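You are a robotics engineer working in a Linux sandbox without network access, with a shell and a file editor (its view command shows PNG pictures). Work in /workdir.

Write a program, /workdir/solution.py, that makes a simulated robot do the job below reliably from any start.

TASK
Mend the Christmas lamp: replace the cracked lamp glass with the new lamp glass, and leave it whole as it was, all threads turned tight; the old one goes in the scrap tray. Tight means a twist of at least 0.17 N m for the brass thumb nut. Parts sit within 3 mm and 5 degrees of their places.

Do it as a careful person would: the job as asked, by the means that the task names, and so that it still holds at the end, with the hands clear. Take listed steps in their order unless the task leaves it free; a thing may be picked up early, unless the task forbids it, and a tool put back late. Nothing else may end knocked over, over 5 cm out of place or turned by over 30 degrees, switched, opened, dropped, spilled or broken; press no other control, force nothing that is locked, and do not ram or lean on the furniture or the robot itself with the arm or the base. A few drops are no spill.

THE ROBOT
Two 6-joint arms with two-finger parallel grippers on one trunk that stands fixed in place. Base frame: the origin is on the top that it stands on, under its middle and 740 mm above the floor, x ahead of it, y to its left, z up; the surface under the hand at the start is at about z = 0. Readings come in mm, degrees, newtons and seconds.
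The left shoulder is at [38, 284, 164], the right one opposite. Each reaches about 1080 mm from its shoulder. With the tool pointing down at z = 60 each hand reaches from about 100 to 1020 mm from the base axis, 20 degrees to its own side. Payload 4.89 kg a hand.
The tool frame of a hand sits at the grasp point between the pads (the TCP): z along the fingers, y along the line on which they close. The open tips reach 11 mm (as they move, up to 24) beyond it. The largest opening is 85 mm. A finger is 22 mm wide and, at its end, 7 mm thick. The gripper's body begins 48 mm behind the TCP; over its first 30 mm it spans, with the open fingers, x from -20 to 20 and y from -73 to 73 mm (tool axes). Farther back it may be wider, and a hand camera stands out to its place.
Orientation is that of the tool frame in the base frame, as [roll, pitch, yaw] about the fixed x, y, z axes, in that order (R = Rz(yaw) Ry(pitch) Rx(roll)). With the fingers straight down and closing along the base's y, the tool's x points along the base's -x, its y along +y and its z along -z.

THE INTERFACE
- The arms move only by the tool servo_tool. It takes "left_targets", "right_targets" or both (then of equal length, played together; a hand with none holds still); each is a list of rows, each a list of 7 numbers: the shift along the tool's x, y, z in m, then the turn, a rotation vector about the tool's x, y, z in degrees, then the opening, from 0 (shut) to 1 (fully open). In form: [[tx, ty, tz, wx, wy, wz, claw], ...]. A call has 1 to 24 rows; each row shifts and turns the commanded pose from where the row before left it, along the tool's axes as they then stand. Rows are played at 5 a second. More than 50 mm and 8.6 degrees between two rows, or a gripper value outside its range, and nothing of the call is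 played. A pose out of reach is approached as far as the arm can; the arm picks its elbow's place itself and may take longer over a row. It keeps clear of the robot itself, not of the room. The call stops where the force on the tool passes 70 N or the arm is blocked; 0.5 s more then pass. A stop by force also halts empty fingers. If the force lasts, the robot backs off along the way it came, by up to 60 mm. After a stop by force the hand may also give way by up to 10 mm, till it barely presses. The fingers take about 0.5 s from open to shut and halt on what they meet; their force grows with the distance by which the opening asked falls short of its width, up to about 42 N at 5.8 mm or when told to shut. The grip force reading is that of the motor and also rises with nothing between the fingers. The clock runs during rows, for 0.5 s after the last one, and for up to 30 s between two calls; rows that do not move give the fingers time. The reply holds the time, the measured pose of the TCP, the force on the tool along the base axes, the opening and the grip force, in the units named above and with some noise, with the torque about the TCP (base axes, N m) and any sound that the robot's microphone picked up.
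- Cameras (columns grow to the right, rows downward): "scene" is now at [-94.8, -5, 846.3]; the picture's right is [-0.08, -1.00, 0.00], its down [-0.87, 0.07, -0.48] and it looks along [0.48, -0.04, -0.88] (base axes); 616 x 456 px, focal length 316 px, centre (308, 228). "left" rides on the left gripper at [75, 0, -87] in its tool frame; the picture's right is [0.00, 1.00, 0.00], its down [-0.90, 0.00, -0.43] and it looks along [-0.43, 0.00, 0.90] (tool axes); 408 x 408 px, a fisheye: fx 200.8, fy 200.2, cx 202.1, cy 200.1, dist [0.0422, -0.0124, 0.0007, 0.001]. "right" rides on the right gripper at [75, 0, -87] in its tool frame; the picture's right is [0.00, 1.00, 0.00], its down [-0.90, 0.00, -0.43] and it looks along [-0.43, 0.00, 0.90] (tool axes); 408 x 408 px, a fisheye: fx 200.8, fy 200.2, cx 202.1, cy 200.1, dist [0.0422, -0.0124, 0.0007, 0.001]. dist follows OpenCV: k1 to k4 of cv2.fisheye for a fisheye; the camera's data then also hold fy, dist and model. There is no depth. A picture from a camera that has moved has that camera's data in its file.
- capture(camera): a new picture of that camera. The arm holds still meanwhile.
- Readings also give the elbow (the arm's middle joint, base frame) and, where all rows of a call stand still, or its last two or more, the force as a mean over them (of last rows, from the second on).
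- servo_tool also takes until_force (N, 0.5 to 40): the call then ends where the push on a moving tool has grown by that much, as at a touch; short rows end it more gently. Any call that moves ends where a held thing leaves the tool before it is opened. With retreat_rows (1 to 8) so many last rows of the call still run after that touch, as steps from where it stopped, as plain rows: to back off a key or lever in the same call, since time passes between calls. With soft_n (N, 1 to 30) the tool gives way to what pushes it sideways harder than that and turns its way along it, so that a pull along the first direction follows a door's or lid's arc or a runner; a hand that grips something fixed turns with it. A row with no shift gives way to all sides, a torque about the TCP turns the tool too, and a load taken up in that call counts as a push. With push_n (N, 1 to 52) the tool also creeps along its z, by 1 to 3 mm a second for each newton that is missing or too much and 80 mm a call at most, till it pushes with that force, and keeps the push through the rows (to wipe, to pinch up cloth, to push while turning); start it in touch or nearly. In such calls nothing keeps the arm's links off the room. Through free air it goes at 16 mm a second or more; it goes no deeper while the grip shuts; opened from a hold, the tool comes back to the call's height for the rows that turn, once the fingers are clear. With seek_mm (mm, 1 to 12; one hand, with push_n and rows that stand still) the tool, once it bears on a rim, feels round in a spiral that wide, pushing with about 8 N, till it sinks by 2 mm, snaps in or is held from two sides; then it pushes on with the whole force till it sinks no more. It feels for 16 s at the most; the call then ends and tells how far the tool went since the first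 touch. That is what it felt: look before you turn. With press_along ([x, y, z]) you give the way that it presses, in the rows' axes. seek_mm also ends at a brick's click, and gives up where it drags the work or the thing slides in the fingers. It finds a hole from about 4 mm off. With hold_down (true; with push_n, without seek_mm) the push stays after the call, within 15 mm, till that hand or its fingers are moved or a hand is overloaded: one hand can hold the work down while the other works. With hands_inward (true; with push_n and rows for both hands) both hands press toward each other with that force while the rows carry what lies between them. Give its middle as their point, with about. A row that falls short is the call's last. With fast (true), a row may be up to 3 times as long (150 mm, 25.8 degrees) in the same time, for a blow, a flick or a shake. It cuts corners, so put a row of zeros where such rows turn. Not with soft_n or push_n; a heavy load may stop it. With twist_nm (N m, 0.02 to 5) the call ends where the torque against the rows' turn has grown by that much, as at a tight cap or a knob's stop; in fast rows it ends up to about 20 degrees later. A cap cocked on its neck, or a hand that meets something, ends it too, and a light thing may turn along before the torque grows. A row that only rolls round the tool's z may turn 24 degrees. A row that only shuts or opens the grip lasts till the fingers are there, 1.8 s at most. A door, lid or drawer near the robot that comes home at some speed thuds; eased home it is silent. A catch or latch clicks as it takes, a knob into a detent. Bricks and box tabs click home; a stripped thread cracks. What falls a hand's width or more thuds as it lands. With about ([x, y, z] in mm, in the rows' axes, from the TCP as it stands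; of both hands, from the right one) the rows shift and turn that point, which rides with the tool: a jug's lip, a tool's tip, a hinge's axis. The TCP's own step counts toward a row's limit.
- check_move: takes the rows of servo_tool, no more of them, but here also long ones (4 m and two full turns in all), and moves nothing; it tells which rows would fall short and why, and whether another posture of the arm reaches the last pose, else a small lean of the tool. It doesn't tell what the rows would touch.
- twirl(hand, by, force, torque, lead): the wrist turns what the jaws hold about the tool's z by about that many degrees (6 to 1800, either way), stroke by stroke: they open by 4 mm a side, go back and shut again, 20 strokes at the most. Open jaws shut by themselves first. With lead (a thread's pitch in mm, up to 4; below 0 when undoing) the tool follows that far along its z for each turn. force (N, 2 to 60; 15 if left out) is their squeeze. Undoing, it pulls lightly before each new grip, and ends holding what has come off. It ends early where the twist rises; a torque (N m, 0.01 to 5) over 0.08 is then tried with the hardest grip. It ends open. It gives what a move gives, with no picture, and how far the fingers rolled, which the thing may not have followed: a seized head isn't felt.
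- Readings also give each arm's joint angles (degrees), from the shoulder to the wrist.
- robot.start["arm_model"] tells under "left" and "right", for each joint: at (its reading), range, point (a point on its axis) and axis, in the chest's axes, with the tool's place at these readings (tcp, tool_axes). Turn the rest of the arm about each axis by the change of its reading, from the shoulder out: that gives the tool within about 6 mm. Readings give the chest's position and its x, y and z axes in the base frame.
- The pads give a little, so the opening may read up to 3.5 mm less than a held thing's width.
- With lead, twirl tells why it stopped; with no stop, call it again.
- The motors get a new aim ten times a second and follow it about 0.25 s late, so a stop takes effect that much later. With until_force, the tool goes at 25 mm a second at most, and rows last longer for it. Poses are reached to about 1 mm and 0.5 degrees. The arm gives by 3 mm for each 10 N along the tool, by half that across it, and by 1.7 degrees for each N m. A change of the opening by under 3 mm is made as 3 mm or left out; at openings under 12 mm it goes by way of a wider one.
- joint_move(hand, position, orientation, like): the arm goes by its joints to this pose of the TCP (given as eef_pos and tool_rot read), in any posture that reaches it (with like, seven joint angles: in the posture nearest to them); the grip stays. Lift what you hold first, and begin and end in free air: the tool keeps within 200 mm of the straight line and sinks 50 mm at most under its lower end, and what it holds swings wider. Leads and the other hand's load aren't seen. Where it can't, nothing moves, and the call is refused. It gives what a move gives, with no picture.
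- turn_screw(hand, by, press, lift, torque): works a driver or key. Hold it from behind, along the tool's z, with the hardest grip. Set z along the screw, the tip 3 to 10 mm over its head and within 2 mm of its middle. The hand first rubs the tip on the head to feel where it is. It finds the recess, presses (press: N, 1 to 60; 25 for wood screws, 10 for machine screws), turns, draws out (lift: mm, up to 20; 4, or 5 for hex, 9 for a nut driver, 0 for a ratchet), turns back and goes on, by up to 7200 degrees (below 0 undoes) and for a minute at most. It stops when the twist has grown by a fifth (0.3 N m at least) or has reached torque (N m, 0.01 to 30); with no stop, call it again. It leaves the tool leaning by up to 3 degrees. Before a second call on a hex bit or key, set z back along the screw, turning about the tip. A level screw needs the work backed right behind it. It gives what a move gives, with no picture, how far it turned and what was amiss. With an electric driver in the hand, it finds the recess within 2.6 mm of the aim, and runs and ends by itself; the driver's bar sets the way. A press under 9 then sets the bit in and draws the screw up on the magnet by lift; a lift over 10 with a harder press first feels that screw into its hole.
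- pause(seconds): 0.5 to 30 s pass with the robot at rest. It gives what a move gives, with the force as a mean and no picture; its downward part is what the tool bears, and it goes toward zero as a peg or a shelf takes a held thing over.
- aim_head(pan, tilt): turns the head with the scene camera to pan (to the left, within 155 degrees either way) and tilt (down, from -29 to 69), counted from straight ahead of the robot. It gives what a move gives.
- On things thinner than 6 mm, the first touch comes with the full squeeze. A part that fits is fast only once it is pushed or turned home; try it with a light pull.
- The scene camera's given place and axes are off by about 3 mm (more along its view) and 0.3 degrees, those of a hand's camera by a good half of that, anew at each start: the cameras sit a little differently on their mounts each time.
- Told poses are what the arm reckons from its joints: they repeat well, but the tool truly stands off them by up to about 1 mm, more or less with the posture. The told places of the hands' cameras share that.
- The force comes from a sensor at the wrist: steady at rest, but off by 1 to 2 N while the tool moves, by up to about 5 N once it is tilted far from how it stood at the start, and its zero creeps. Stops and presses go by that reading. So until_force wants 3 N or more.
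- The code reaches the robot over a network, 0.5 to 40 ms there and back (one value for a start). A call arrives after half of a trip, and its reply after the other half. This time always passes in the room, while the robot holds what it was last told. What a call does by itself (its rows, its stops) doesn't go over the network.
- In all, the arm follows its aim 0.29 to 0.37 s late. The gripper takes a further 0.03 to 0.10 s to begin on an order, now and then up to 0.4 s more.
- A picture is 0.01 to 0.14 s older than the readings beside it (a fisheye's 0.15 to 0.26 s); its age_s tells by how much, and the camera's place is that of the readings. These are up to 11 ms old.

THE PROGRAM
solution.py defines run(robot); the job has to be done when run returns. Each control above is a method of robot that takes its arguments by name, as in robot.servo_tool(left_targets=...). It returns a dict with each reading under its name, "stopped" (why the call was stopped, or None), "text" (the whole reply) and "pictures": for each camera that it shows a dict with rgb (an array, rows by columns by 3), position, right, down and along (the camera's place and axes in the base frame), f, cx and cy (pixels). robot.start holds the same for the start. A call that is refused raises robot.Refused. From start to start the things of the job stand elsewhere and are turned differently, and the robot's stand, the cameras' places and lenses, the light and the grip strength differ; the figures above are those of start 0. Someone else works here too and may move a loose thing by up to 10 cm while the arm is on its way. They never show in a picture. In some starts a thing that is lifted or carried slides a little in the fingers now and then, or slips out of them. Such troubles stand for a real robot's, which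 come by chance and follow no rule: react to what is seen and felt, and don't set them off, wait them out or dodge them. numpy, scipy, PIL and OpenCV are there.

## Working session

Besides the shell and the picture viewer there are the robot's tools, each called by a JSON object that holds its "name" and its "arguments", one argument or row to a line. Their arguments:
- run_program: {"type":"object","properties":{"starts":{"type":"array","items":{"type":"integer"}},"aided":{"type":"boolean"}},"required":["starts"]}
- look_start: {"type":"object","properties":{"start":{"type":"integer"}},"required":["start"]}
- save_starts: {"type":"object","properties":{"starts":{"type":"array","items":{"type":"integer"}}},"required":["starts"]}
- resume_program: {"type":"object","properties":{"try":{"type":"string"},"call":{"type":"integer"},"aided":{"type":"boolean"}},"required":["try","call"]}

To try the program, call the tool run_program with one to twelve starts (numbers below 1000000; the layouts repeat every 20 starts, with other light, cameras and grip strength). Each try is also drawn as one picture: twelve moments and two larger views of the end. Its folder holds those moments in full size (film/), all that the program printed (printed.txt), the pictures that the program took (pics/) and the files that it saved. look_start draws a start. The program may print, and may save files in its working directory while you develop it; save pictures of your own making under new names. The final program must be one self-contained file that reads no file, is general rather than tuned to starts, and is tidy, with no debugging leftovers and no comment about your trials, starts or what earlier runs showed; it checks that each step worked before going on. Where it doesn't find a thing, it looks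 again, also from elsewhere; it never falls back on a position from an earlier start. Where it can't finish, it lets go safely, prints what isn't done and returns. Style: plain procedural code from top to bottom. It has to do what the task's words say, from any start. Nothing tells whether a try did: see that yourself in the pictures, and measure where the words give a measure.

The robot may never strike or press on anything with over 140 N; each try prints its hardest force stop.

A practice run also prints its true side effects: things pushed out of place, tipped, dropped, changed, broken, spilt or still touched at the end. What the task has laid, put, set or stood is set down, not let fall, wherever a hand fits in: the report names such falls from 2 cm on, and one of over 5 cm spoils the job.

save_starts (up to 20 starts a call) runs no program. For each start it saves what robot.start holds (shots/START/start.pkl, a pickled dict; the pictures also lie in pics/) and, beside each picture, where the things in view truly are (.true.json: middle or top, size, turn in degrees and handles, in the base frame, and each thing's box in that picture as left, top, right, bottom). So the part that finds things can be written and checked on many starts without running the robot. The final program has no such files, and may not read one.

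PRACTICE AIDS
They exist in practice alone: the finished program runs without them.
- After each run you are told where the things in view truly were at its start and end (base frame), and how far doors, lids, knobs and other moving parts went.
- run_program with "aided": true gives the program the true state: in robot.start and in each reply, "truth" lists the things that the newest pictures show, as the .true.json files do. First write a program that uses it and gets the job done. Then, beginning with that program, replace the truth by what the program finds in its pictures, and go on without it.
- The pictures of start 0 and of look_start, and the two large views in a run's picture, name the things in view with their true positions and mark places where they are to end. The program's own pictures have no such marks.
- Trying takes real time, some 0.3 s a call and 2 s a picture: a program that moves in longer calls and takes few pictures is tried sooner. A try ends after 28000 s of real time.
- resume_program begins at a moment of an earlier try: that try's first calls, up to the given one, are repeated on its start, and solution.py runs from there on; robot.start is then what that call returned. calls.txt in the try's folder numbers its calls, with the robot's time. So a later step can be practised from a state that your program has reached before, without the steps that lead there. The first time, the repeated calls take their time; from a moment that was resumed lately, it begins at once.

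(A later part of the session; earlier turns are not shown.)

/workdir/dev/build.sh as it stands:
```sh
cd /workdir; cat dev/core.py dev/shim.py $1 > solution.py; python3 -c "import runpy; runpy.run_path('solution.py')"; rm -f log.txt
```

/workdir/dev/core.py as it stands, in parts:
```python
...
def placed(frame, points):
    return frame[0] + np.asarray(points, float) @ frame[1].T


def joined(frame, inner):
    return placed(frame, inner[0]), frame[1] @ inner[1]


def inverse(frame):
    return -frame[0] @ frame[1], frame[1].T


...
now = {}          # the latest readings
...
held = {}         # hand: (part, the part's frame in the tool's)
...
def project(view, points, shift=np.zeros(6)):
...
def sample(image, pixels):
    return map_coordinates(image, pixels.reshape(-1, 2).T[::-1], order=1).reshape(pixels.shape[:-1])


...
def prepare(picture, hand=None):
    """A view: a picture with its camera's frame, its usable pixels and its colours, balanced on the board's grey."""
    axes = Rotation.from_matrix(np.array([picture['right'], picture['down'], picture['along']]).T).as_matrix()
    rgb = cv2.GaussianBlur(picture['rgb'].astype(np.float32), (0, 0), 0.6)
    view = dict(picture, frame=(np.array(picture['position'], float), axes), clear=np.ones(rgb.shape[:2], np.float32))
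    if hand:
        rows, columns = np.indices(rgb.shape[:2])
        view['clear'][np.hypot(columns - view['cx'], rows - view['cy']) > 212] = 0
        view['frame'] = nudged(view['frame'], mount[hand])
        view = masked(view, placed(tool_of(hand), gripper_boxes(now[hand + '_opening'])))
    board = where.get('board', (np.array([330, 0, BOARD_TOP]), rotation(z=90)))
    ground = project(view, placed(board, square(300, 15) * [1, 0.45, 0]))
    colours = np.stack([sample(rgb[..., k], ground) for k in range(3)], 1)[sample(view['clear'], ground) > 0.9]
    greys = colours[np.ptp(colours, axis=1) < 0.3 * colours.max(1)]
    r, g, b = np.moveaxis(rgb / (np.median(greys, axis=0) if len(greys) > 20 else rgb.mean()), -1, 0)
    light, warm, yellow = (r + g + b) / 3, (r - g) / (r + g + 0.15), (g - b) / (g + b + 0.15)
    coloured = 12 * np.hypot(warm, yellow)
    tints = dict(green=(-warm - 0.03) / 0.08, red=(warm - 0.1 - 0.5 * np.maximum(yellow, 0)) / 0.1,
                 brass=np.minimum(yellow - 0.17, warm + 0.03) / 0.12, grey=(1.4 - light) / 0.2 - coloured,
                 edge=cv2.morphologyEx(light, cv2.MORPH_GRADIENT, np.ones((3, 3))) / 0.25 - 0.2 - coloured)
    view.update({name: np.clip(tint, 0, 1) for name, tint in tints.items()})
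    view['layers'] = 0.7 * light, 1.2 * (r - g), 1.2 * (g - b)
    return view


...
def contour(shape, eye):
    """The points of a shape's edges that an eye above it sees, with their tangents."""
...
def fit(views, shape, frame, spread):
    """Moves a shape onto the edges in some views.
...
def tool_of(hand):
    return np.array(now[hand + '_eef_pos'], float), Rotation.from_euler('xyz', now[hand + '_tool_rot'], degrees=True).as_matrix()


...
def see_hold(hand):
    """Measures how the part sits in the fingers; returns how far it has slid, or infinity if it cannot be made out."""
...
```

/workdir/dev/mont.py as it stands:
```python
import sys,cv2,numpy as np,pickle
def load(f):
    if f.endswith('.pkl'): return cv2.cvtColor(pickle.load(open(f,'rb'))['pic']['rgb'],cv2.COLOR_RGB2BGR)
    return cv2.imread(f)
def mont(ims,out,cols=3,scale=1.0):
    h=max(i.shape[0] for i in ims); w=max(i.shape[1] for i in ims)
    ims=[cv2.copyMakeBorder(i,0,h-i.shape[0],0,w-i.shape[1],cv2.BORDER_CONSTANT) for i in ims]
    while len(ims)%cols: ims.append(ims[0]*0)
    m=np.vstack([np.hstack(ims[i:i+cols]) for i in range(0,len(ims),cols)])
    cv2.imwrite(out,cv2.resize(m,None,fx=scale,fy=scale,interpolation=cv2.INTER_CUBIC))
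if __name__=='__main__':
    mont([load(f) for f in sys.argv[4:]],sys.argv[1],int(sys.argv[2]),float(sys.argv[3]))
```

View /workdir/runs/013_start2/film.png

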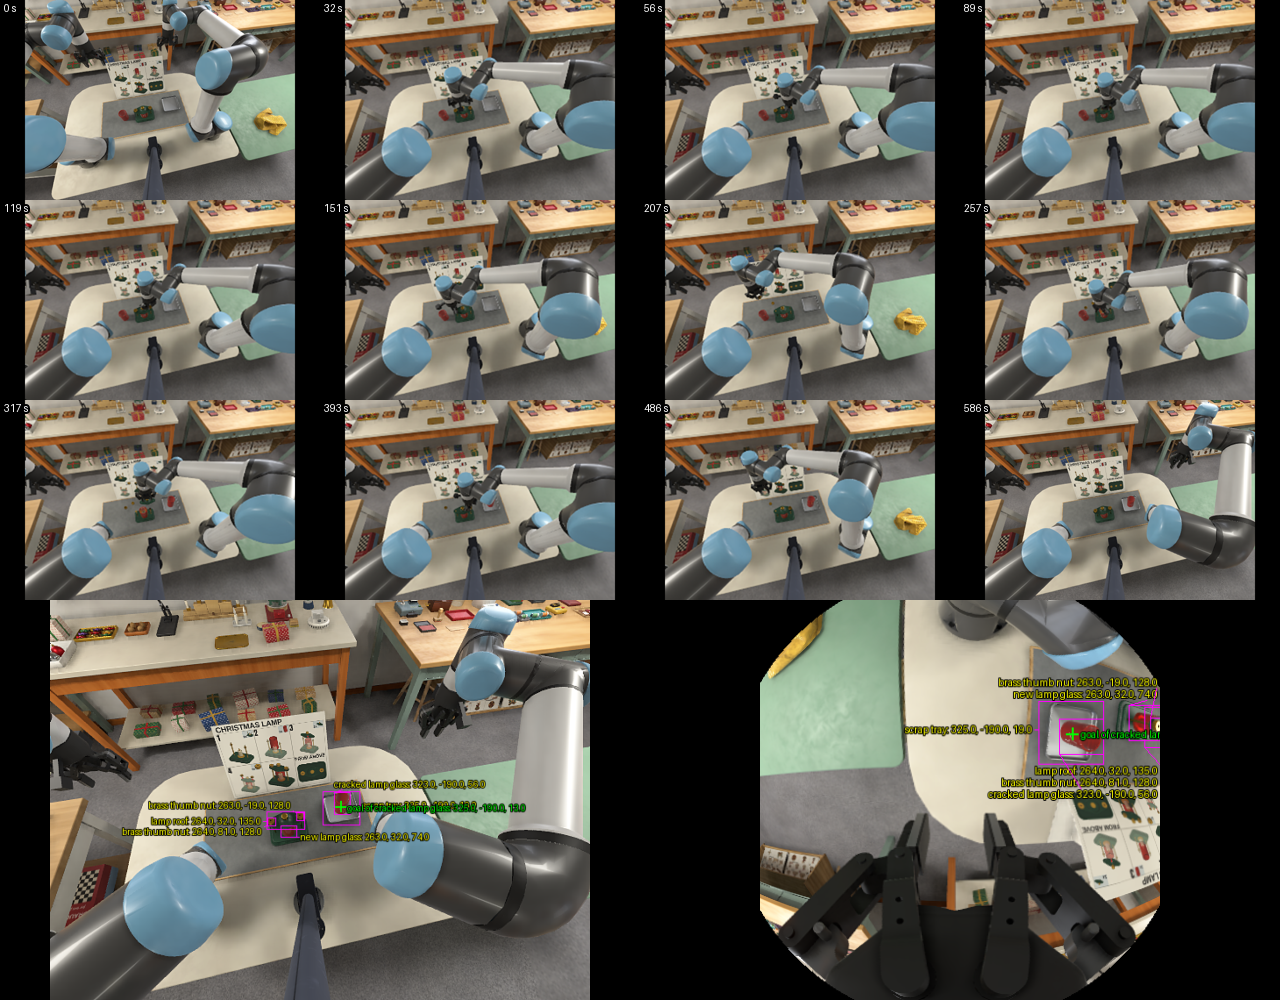

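```bash
cd /workdir && for s in 4 11; do echo == $s; grep "calibrate mount" runs/013_start$s/log.txt | cut -c1-190; sed -n '/transfer left new/,$p' runs/013_start$s/log.txt | grep -v "pic \|spot tray\|spot [a-z]* nut\|spot cracked\|wind_back\|twist_of" | cut -c1-170; grep twist_of runs/013_start$s/log.txt | awk '{printf "%s ", $3}'; echo; done; grep "calibrate mount" runs/013_start{2,9}/log.txt | cut -c1-190
```

```text
== 4
   18  calibrate mount [ 2.1 -0.5  1.9] [-0.  8. -9.] lamp [265.8 -70.1   9.6] q[0.87] err [ 0.8 -0.1  0.6] yaw -0.1 ttilt 0
   38  calibrate mount [-0.5  1.2 -1. ] [-15.  -4.   7.] lamp [265.  -70.3   9.1] q[0.92] err [-0.  -0.3  0.1] yaw -0.1 ttilt 0
  273  > transfer left new glass
  273    > take left new glass
  276      spot new glass True [344.6 247.9   8.6] yaw -6.0 tilt 0.0 q[0.93] err [ 0.6 -0.1 -0.9] yaw 0.0 ttilt 0
  276      spot roof False [ 395.3 -130.4    9. ] yaw 89.5 tilt 0.0 q[0.0] err [-1.7  0.6 -0.5] yaw -0.5 ttilt 0
  287      lower over -0.7 off [0.2 0.3] at [344.9 248.   88.9] F [0.3, 0.5, 0.5] T [-0.09, 0.03, 0.01]
  289      see_hold 0.62 hold [ 0.   0.3 80.2] tilt 0.2 q[0.91, 0.92] err [ 1.   0.  -0.6] yaw 0.0 ttilt 0
  289    > put_on_lamp left
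  294      spot lamp True [265.6 -70.1   9. ] yaw 90.0 tilt 0.0 q[0.95] err [ 0.6 -0.1  0. ] yaw -0.0 ttilt 0
  296      see_hold 0.45 hold [-0.1  0.5 80.6] tilt 0.1 q[0.84] err [ 1.2 -0.4 -0.5] yaw 0.0 ttilt 0
  305      lower over -0.3 off [ 0.6 -0.6] at [265.7 -70.7 111.3] F [0.4, 0.4, 0.4] T [-0.05, 0.04, 0.01]
  312  > transfer right roof
  312    > take right roof
  315      spot roof True [ 396.9 -130.9    9.1] yaw 89.9 tilt 0.0 q[0.99] err [-0.1  0.1 -0.4] yaw -0.1 ttilt 0
  324      lower over -0.6 off [0.6 0.2] at [ 397.3 -130.8   54.5] F [-0.8, 0.7, 0.1] T [-0.09, -0.1, 0.01]
  326      see_hold 1.56 hold [ 1.3 -0.7 44.2] tilt 0.8 q[0.95, 0.98] err [-1.2 -0.9  0.8] yaw 0.0 ttilt 0
  326    > put_on_lamp right
  330      spot lamp True [264.8 -70.6   8.9] yaw 89.9 tilt 0.0 q[0.9] err [-0.2 -0.6 -0.1] yaw -0.1 ttilt 0
  331      see_hold 1.14 hold [ 0.5 -0.7 45. ] tilt 1.1 q[0.88] err [-0.8 -1.1  0.8] yaw -0.1 ttilt 1
  341      lower over 0.5 off [-0.2  0.6] at [265.1 -69.3 161.5] F [-0.6, 0.4, -0.1] T [-0.02, -0.1, 0.0]
  343  > transfer right first nut
  343    > take right first nut
  356      lower over -0.2 off [0.5 0.1] at [367.7 -32.1  36.8] F [-1.0, 0.7, -0.4] T [-0.09, -0.13, 0.01]
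  358      see_hold 0.42 hold [-0.  -0.4 27.9] tilt 0.4 q[1.0, 1.0] err [-0.4 -0.4 -0.5] yaw 0.0 ttilt 0
  358    > put_on_lamp right
  368      spot lamp True [264.9 -70.1   9. ] yaw 89.8 tilt 0.0 q[0.85] err [-0.1 -0.1  0. ] yaw -0.2 ttilt 0
  370      see_hold 0.48 hold [-0.2  0.  27.9] tilt 0.4 q[0.93] err [-0.4  0.1 -0.4] yaw 0.0 ttilt 0
  378      lower over -0.0 off [ 0.1 -0.1] at [ 265.  -120.1  154.9] F [-0.6, 0.0, 0.3] T [-0.04, -0.06, 0.0]
  378  > screw_tight right first nut
  442  > transfer right second nut
  442    > take right second nut
  458      lower over 0.1 off [-0.4 -0.1] at [396.4  28.4  37.1] F [-1.0, 0.4, 0.0] T [-0.06, -0.15, 0.01]
  460      see_hold 0.93 hold [-0.7 -0.8 28.1] tilt 0.2 q[1.0, 0.97] err [-0.  -0.4 -0.5] yaw 0.0 ttilt 0
  460    > put_on_lamp right
  468      spot lamp True [264.9 -70.5   9.1] yaw 89.8 tilt 0.0 q[0.87] err [-0.1 -0.5  0.1] yaw -0.2 ttilt 0
  470      see_hold 1.52 hold [-0.6  0.7 28.1] tilt 0.2 q[0.86] err [ 0.  -0.9  0.3] yaw 0.0 ttilt 0
  470      > put_aside right
  476        see_hold 0.37 hold [-0.7  0.3 28.1] tilt 0.2 q[0.96] err [-0.7  0.2 -0.2] yaw 0.0 ttilt 0
  479        lower over 0.2 off [-1.   0.1] at [396.9  29.6  37.3] F [-1.0, 0.5, 0.4] T [-0.06, -0.14, 0.01]
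  481    > take right second nut
  495      lower over -0.7 off [0.4 0.4] at [397.   29.7  36.3] F [-0.4, 0.3, 0.0] T [-0.03, -0.05, 0.0]
  497      see_hold 0.65 hold [-1.   0.1 27.3] tilt 0.3 q[1.0, 1.0] err [-1.  -0.5 -0.5] yaw 0.0 ttilt 0
  497    > put_on_lamp right
  501      spot lamp True [264.5 -70.2   9.3] yaw 89.8 tilt 0.0 q[0.83] err [-0.5 -0.2  0.3] yaw -0.2 ttilt 0
  504      see_hold 0.37 hold [-0.7  0.3 27.3] tilt 0.3 q[1.0] err [-1.  -0.6  0.4] yaw 0.0 ttilt 0
  509      lower over -0.4 off [-0.3  0. ] at [265.2 -19.9 154.2] F [-1.1, 0.2, 0.0] T [-0.03, -0.12, -0.01]
  509  > screw_tight right second nut
  575  spot lamp True [264.7 -70.4   9.3] yaw 89.6 tilt 0.0 q[0.87] err [-0.3 -0.4  0.3] yaw -0.4 ttilt 0
  578  END cpu 7
0.00 0.20 0.18 0.25 0.31 -0.01 0.18 0.21 0.26 0.28 
== 11
   18  calibrate mount [ 0.4 -0.7  1.3] [6. 1. 0.] lamp [264.2 -19.5   9.6] q[0.89] err [-0.8  0.5  0.6] yaw -0.1 ttilt 0
   40  calibrate mount [ 0.9 -0.3 -0.5] [  4.   1. -16.] lamp [265.6 -18.5   9.5] q[0.9] err [0.6 1.5 0.5] yaw -0.2 ttilt 0
  284  > transfer left new glass
  284    > take left new glass
  287      spot new glass True [271.8 201.    8.5] yaw -6.0 tilt 0.0 q[1.0] err [-1.2 -0.  -1. ] yaw 0.0 ttilt 0
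  287      spot roof True [392.2 -55.8   9.1] yaw 90.0 tilt 0.0 q[1.0] err [-1.8  1.2 -0.4] yaw -0.0 ttilt 0
  298      lower over -0.2 off [-0.3  0.1] at [271.7 200.9  89.3] F [-0.5, 0.1, 0.6] T [0.0, -0.09, 0.02]
  300      see_hold 0.86 hold [-0.1 -0.9 80.2] tilt 0.6 q[0.87, 0.82] err [-0.3  0.2 -0.2] yaw 0.0 ttilt 0
  300    > put_on_lamp left
  305      spot lamp True [263.6 -18.1   9.4] yaw 89.6 tilt 0.0 q[0.92] err [-1.4  0.9  0.4] yaw -0.4 ttilt 0
  307      see_hold 0.77 hold [-0.4 -1.6 80.3] tilt 0.7 q[0.88] err [-1.2 -0.2  0.7] yaw 0.0 ttilt 0
  315      lower over 0.1 off [ 0.7 -0.1] at [265.7 -17.4 111.8] F [0.3, -0.2, 0.9] T [0.01, -0.02, 0.03]
  321  > transfer right roof
  321    > take right roof
  327      spot roof True [394.9 -55.3   9.2] yaw 89.8 tilt 0.0 q[0.98] err [ 0.9  1.7 -0.3] yaw -0.2 ttilt 0
  334      lower over -0.1 off [ 0.3 -0.1] at [395.2 -55.4  55.1] F [0.0, 0.3, 0.5] T [-0.05, 0.02, 0.01]
  337      see_hold 1.72 hold [ 0.3 -1.3 44.7] tilt 0.7 q[0.99, 0.99] err [1.6 1.  0.8] yaw -0.0 ttilt 0
  337    > put_on_lamp right
  341      spot lamp True [265.3 -17.    9.3] yaw 89.7 tilt 0.0 q[0.91] err [0.3 2.  0.3] yaw -0.3 ttilt 0
  343      see_hold 0.68 hold [-0.1 -0.8 44.9] tilt 1.0 q[0.88] err [0.9 1.2 1.1] yaw 0.7 ttilt 1
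  352      lower over 5.8 off [-0.   0.6] at [265.3 -17.2 167.1] F [-0.5, 0.3, 1.2] T [-0.06, -0.07, 0.0]
  361      lower over 0.9 off [-0.2 -0.3] at [266.1 -18.1 162.2] F [0.0, 0.8, -1.0] T [-0.13, 0.0, 0.0]
  364  > transfer right first nut
  364    > take right first nut
  375      lower over 0.3 off [0.2 0.4] at [393.1  65.8  37.2] F [0.4, 0.4, 0.4] T [-0.08, 0.06, 0.01]
  377      see_hold 1.34 hold [-0.9 -0.6 28.1] tilt 0.3 q[1.0, 1.0] err [ 0.   1.4 -0.6] yaw 0.0 ttilt 1
  377    > put_on_lamp right
  382      spot lamp True [265.4 -16.9   9.4] yaw 89.5 tilt 0.0 q[0.81] err [0.4 2.1 0.4] yaw -0.5 ttilt 0
  384      see_hold 0.62 hold [-0.8 -1.2 28.1] tilt 0.3 q[0.93] err [-0.6  1.9  0. ] yaw 0.0 ttilt 1
  392      lower over 3.5 off [0.3 0.4] at [266.  -67.7 159. ] F [-0.3, 0.2, 0.8] T [-0.06, -0.02, 0.01]
  397      lower over 3.3 off [0.1 0.2] at [266.8 -67.9 158.8] F [-0.2, 0.0, 0.6] T [-0.01, -0.02, 0.01]
  405      lower over 3.3 off [0.6 0.1] at [266.8 -67.1 158.8] F [-0.4, 0.2, 0.5] T [-0.06, -0.03, 0.01]
  413      lower over 3.2 off [-0.1  0. ] at [265.1 -67.2 158.7] F [-0.2, 0.1, 0.4] T [-0.12, -0.01, 0.0]
  420      lower over -0.6 off [-0.3 -0.4] at [264.4 -68.5 154.9] F [-0.6, 0.6, 0.6] T [-0.16, -0.05, 0.0]
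  420  > screw_tight right first nut
  490  > transfer right second nut
  490    > take right second nut
  502      lower over -0.4 off [ 0.3 -0.3] at [362.9 126.   36.6] F [0.2, 0.5, 0.0] T [-0.09, 0.04, 0.0]
  504      see_hold 0.72 hold [-0.1  0.7 27.6] tilt 0.1 q[1.0, 1.0] err [ 1.1  0.7 -0.5] yaw 0.0 ttilt 0
  504    > put_on_lamp right
  512      spot lamp True [265.3 -17.5   9.6] yaw 89.0 tilt 0.0 q[0.81] err [1.3 1.5 0.6] yaw 0.0 ttilt 0
  514      see_hold 2.03 hold [-0.8 -1.2 27.6] tilt 0.1 q[0.96] err [-0.5  1.3  0.5] yaw 0.0 ttilt 0
  514      > put_aside right
  520        see_hold 0.17 hold [-0.9 -1.1 27.6] tilt 0.1 q[0.97] err [ 0.1  1.7 -0.1] yaw 0.0 ttilt 0
  524        lower over -0.3 off [-0.5 -0.1] at [393.   63.7  36.3] F [0.0, 0.2, 0.8] T [-0.02, -0.01, -0.01]
  526    > take right second nut
  537      lower over -0.1 off [-0.3 -0.1] at [392.7  64.9  36.9] F [0.0, 0.1, 0.3] T [-0.03, 0.02, 0.0]
  539      see_hold 1.31 hold [-0.4 -1.3 27.9] tilt 0.4 q[1.0, 0.97] err [ 0.2  2.1 -0.5] yaw 0.0 ttilt 0
  539    > put_on_lamp right
  543      spot lamp True [265.2 -17.5   9.7] yaw 89.0 tilt 0.0 q[0.82] err [1.2 1.5 0.7] yaw -0.0 ttilt 0
  546      see_hold 0.13 hold [-0.5 -1.3 27.9] tilt 0.4 q[0.93] err [-0.8  1.6  0.3] yaw 0.0 ttilt 1
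  554      lower over 3.4 off [ 0.6 -0.4] at [267.2  30.8 159. ] F [-0.2, 0.4, 0.7] T [-0.04, -0.04, -0.01]
  559      lower over 3.3 off [0.5 0.5] at [268.1  31.7 158.9] F [0.2, -0.3, 0.4] T [0.04, 0.04, 0.0]
  565      lower over 3.1 off [-0.1  0.5] at [267.   32.6 158.7] F [-0.3, -0.1, 0.1] T [0.01, -0.06, -0.01]
  570      lower over 3.2 off [0.5 0.5] at [266.6  32.6 158.8] F [0.0, -0.2, 0.5] T [0.01, 0.02, -0.01]
  579      lower over -0.7 off [-0.7  0. ] at [264.9  31.2 154.9] F [-0.3, 0.0, 0.7] T [-0.04, -0.02, -0.02]
  579  > screw_tight right second nut
  653  spot lamp True [264.7 -17.5   9.6] yaw 89.2 tilt 0.0 q[0.84] err [0.7 1.5 0.6] yaw 0.2 ttilt 0
  656  END cpu 7
0.00 0.14 0.18 0.18 0.14 0.13 0.11 0.23 0.22 0.25 0.32 0.01 0.18 0.19 0.17 0.13 0.08 0.15 0.22 0.25 0.28 
runs/013_start2/log.txt:   19  calibrate mount [ 0.1  0.  -1.4] [-15.   2. -22.] lamp [265.4  29.6   8.5] q[0.88] err [ 0.4 -0.4 -0.5] yaw 0.0 ttilt 0
runs/013_start2/log.txt:   40  calibrate mount [ 0.9 -0.2 -1.9] [-11.  16.   4.] lamp [265.   30.9   8. ] q[0.89] err [ 0.   0.9 -1. ] yaw 0.1 ttilt 0
runs/013_start9/log.txt:   19  calibrate mount [ 1.7 -1.4 -0.7] [17. -3. -6.] lamp [263.8 -70.6   8.9] q[0.9] err [-1.2 -0.6 -0.1] yaw -0.2 ttilt 0
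runs/013_start9/log.txt:   40  calibrate mount [-0.4  0.5  0.9] [-5. 17. -9.] lamp [264.4 -69.4   9.3] q[0.92] err [-0.6  0.6  0.3] yaw 0.1 ttilt 0
```

```bash
cd /workdir && ls runs/013_start11 | tr '\n' ' '; cat > dev/over.py <<'E'
"""overlay helper: loads core with the state saved in a pkl"""
import sys,glob,pickle,cv2,numpy as np
sys.path.insert(0,'dev')
from mont import mont
import importlib.util
spec=importlib.util.spec_from_file_location('core','dev/core.py'); C=importlib.util.module_from_spec(spec); spec.loader.exec_module(C)
np.set_printoptions(precision=2,suppress=True,linewidth=200)
def load(f):
    d=pickle.load(open(f,'rb'))
    C.now.clear(); C.now.update(d['r'])
    for k,v in d['state'].items():
        o=getattr(C,k); o.clear(); o.update(v)
    d['view']=C.prepare(d['pic'],d['hand']); return d
def crop(d,centre,half,scale,shapes=(),label=''):
    v=d['view']; c=C.project(v,np.array(centre,float)); x0,y0=np.clip((c-half).astype(int),0,408-2*half)
    im=cv2.cvtColor(d['pic']['rgb'],cv2.COLOR_RGB2BGR)[y0:y0+2*half,x0:x0+2*half]
    im=cv2.resize(im,None,fx=scale,fy=scale,interpolation=cv2.INTER_CUBIC)
    for shape,frame,col in shapes:
        pts,_=C.contour(shape,C.placed(C.inverse(frame),v['frame'][0]))
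        px=C.project(v,C.placed(frame,pts)); ok=C.sample(v['clear'],px)>0.9
        for p in px[ok]: cv2.circle(im,tuple(((p-[x0,y0]+0.5)*scale-0.5).round().astype(int).tolist()),1,col,-1)
    cv2.putText(im,label,(3,14),0,.5,(255,0,255),1)
    return im
def tag(f): return f.split('start')[-1][:-4]
E
python3 - <<'E'
import sys; sys.path.insert(0,'dev')
from over import *
ims=[]
for s in (11,9,4):
  for f in sorted(glob.glob('runs/013_start%d/*see_hold.pkl'%s)):
    d=load(f); h=d['hand']; name,hold=C.held[h]
    if 'nut' not in name: continue
    fr=C.joined(C.tool_of(h),hold)
    f2,q,_=C.fit([d['view']],C.NUT,fr,[3,3,0])
    ims.append(crop(d,fr[0]+[0,0,10],30,4,[(C.NUT,f2,(255,255,0))],tag(f)))
mont(ims[:24],'pics/a.png',6,1)
E
```

```text
000_calibrate_find.pkl 001_mend_calibrate.pkl 002_mend_calibrate.pkl 003_mend_calibrate.pkl 004_calibrate_find.pkl 005_mend_calibrate.pkl 006_mend_calibrate.pkl 007_mend_calibrate.pkl 008_unscrew_find.pkl 009_transfer_put_aside.pkl 010_set_down_see_hold.pkl 011_unscrew_find.pkl 012_transfer_put_aside.pkl 013_set_down_see_hold.pkl 014_take_find.pkl 015_transfer_take.pkl 016_take_see_hold.pkl 017_transfer_put_aside.pkl 018_set_down_see_hold.pkl 019_take_find.pkl 020_transfer_take.pkl 021_take_see_hold.pkl 022_put_in_tray_find.pkl 023_set_down_see_hold.pkl 024_put_in_tray_find.pkl 025_take_find.pkl 026_transfer_take.pkl 027_take_see_hold.pkl 028_put_on_lamp_find.pkl 029_put_on_lamp_see_hold.pkl 030_take_find.pkl 031_transfer_take.pkl 032_take_see_hold.pkl 033_put_on_lamp_find.pkl 034_put_on_lamp_see_hold.pkl 035_take_find.pkl 036_transfer_take.pkl 037_take_see_hold.pkl 038_put_on_lamp_find.pkl 039_put_on_lamp_see_hold.pkl 040_take_find.pkl 041_transfer_take.pkl 042_take_see_hold.pkl 043_put_on_lamp_find.pkl 044_put_on_lamp_see_hold.pkl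 045_put_on_lamp_put_aside.pkl 046_set_down_see_hold.pkl 047_take_find.pkl 048_transfer_take.pkl 049_take_see_hold.pkl 050_put_on_lamp_find.pkl 051_put_on_lamp_see_hold.pkl 052_mend_find.pkl calls.txt film film.png log.txt pics printed.txt solution.py 
```

View /workdir/pics/a.png

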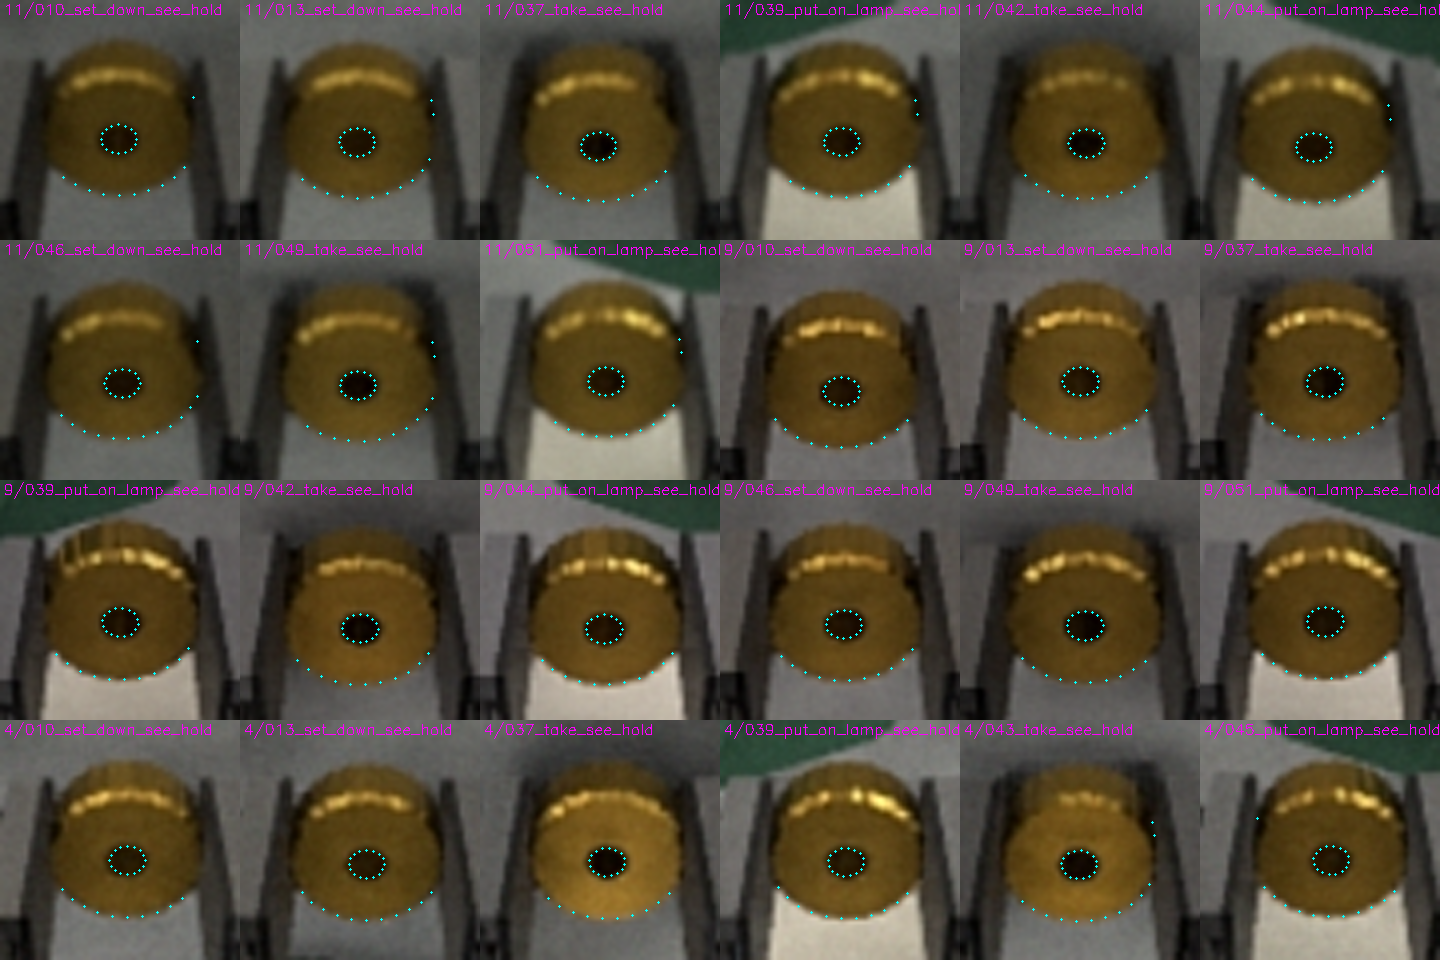

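```bash
cd /workdir && python3 - <<'E'
import sys; sys.path.insert(0,'dev')
from over import *
ims=[]
for s in (11,9,4):
  for f in sorted(glob.glob('runs/013_start%d/*see_hold.pkl'%s)):
    d=load(f); h=d['hand']; name,hold=C.held[h]
    if 'nut' not in name: continue
    T=C.tool_of(h); fr=C.joined(T,hold)
    f2,q,_=C.fit([d['view']],C.NUT,fr,[3,3,0])
    p=d['pic']; cam=C.placed(C.inverse(T),np.array(p['position'])); al=np.array(p['along'])@T[1]; rt=np.array(p['right'])@T[1]
    print(tag(f)[:24].ljust(24),'cam',cam,'along',(al*100),'right',rt*100,'hold',C.placed(C.inverse(T),f2[0]),'px',C.project(d['view'],f2[0]+[0,0,15]),C.now[h+'_opening'], C.now[h+'_tool_rot'])
    im=cv2.cvtColor(p['rgb'],cv2.COLOR_RGB2BGR)[200:260,172:232]; im=cv2.resize(im,None,fx=4,fy=4,interpolation=cv2.INTER_CUBIC); cv2.line(im,(120,0),(120,240),(255,255,0),1)
    cv2.putText(im,tag(f),(3,14),0,.5,(255,0,255),1); ims.append(im)
mont(ims[:24],'pics/a.png',6,1)
E
```

```text
11/010_set_down_see_hold cam [ 75.52  -0.44 -87.8 ] along [-43.14  -0.2   90.22] right [ -0.26 100.     0.1 ] hold [ 1.   -0.64 28.  ] px [200.19 238.32] 24.4 [180.0, 0.0, 15.1]
11/013_set_down_see_hold cam [ 75.63  -0.69 -87.87] along [-43.15  -0.25  90.22] right [ -0.21 100.     0.19] hold [ 0.41 -1.16 28.  ] px [199.77 239.08] 24.4 [-179.9, -0.1, 30.0]
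11/037_take_see_hold     cam [ 75.14  -0.46 -87.99] along [-43.12  -0.14  90.22] right [ -0.13 100.     0.09] hold [-0.92 -0.59 28.07] px [200.13 240.15] 24.8 [180.0, 0.3, -0.2]
11/039_put_on_lamp_see_h cam [ 74.94  -1.01 -87.9 ] along [-43.03  -0.06  90.27] right [ -0.14 100.    -0.  ] hold [-0.77 -1.19 28.07] px [199.94 240.02] 24.8 [179.9, 0.3, -0.2]
11/042_take_see_hold     cam [ 75.56   0.78 -87.77] along [-43.02  -0.07  90.28] right [ -0.19 100.    -0.02] hold [-0.1   0.74 27.65] px [200.15 240.37] 24.8 [-180.0, -0.1, 164.9]
11/044_put_on_lamp_see_h cam [ 75.    -0.96 -87.7 ] along [-43.11  -0.08  90.22] right [ -0.24 100.01  -0.01] hold [-0.77 -1.17 27.64] px [199.86 240.4 ] 24.8 [-179.8, 0.0, -0.5]
11/046_set_down_see_hold cam [ 74.95  -0.96 -87.77] along [-43.14  -0.16  90.22] right [ -0.16 100.01   0.11] hold [-0.94 -1.12 27.64] px [200.08 240.39] 24.8 [-179.9, -0.1, -1.0]
11/049_take_see_hold     cam [ 75.24  -1.02 -87.68] along [-43.16  -0.11  90.21] right [ -0.28 100.01  -0.02] hold [-0.42 -1.33 27.9 ] px [199.97 239.92] 24.8 [179.7, -0.1, -0.9]
11/051_put_on_lamp_see_h cam [ 75.28  -0.91 -88.07] along [-43.08  -0.17  90.25] right [ -0.19 100.     0.09] hold [-0.54 -1.28 27.9 ] px [199.9  240.02] 24.8 [179.8, 0.2, -1.0]
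9/010_set_down_see_hold  cam [ 74.07  -0.33 -87.87] along [-43.17  -0.07  90.21] right [  0.04 100.     0.11] hold [-1.54 -0.22 28.  ] px [202.01 238.37] 24.5 [179.8, -0.1, 14.8]
9/013_set_down_see_hold  cam [ 74.4   -0.49 -87.94] along [-43.12  -0.11  90.23] right [  0.08 100.     0.15] hold [ 0.   -0.55 28.  ] px [201.74 236.81] 24.1 [179.9, -0.2, 15.0]
9/037_take_see_hold      cam [ 74.37   0.02 -87.75] along [-43.16  -0.03  90.21] right [  0.01 100.     0.04] hold [-0.7   0.1  27.54] px [201.76 238.11] 24.8 [-179.9, -0.5, -0.1]
9/039_put_on_lamp_see_ho cam [ 74.06  -0.35 -87.71] along [-43.06   0.01  90.26] right [  0.07 100.     0.03] hold [-0.86 -0.32 27.53] px [201.56 238.24] 24.8 [-179.8, -0.3, 0.2]
9/042_take_see_hold      cam [ 75.64  -0.16 -87.71] along [-43.01   0.07  90.29] right [  0.03 100.    -0.06] hold [-1.14 -0.06 27.53] px [201.56 240.76] 24.8 [-179.8, -0.3, 150.1]
9/044_put_on_lamp_see_ho cam [ 74.46  -0.12 -87.76] along [-43.09  -0.    90.24] right [ -0. 100.   0.] hold [-2.52 -0.1  27.53] px [201.39 240.73] 24.8 [-179.4, -0.5, 0.7]
9/046_set_down_see_hold  cam [ 74.21   0.1  -87.84] along [-43.01  -0.13  90.27] right [ -0.04 100.     0.13] hold [-2.66 -0.08 27.53] px [201.45 240.77] 24.8 [-179.7, -0.2, 0.2]
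9/049_take_see_hold      cam [ 74.25   0.02 -88.03] along [-43.05  -0.06  90.25] right [  0.   100.     0.07] hold [ 0.19  0.07 27.5 ] px [201.77 236.99] 24.8 [-179.9, 0.1, -0.1]
9/051_put_on_lamp_see_ho cam [ 74.05  -0.08 -87.83] along [-43.06  -0.08  90.26] right [  0.03 100.     0.1 ] hold [ 0.14 -0.01 27.5 ] px [201.83 236.98] 24.8 [-179.9, 0.1, -0.1]
4/010_set_down_see_hold  cam [ 74.84   0.66 -87.7 ] along [-43.1   -0.19  90.24] right [ -0.07 100.     0.18] hold [ 0.04  0.33 28.  ] px [202.31 235.7 ] 24.5 [-179.8, 0.0, 14.5]
4/013_set_down_see_hold  cam [ 74.84   0.6  -87.84] along [-43.02  -0.18  90.27] right [ -0.03 100.     0.19] hold [-0.62  0.16 28.  ] px [202.27 236.5 ] 24.8 [179.8, -0.2, 14.6]
4/037_take_see_hold      cam [ 74.78  -0.32 -87.76] along [-42.95   0.13  90.31] right [  0.02 100.    -0.14] hold [-0.02 -0.41 27.91] px [202.28 236.13] 24.8 [179.7, 0.2, 134.3]
4/039_put_on_lamp_see_ho cam [ 74.95   0.55 -87.73] along [-43.14  -0.1   90.22] right [  0.06 100.     0.12] hold [-0.18  0.04 27.91] px [201.91 236.1 ] 24.8 [179.9, 0.1, 0.0]
4/043_take_see_hold      cam [ 75.    -0.85 -87.94] along [-42.95   0.18  90.31] right [  0.03 100.    -0.19] hold [-0.68 -0.81 28.11] px [202.27 236.77] 24.8 [-180.0, -0.2, 179.5]
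4/045_put_on_lamp_see_ho cam [ 74.96   1.04 -87.67] along [-43.07  -0.19  90.24] right [ -0.02 100.     0.19] hold [-0.64  0.71 28.11] px [202.44 236.67] 24.8 [179.8, -0.1, -0.2]
4/047_set_down_see_hold  cam [ 74.91   0.65 -87.74] along [-43.    -0.17  90.28] right [  0.08 100.     0.21] hold [-0.69  0.34 28.11] px [202.41 236.73] 24.8 [179.8, -0.2, -0.2]
4/050_take_see_hold      cam [ 74.4    0.53 -87.9 ] along [-43.    -0.22  90.28] right [ -0.07 100.     0.21] hold [-0.99  0.06 27.31] px [202.34 237.12] 24.8 [179.7, 0.0, -0.1]
4/052_put_on_lamp_see_ho cam [ 74.75   0.6  -87.97] along [-43.01  -0.12  90.28] right [  0.06 100.     0.17] hold [-0.74  0.33 27.31] px [202.46 237.14] 24.8 [179.7, -0.1, -0.2]
```

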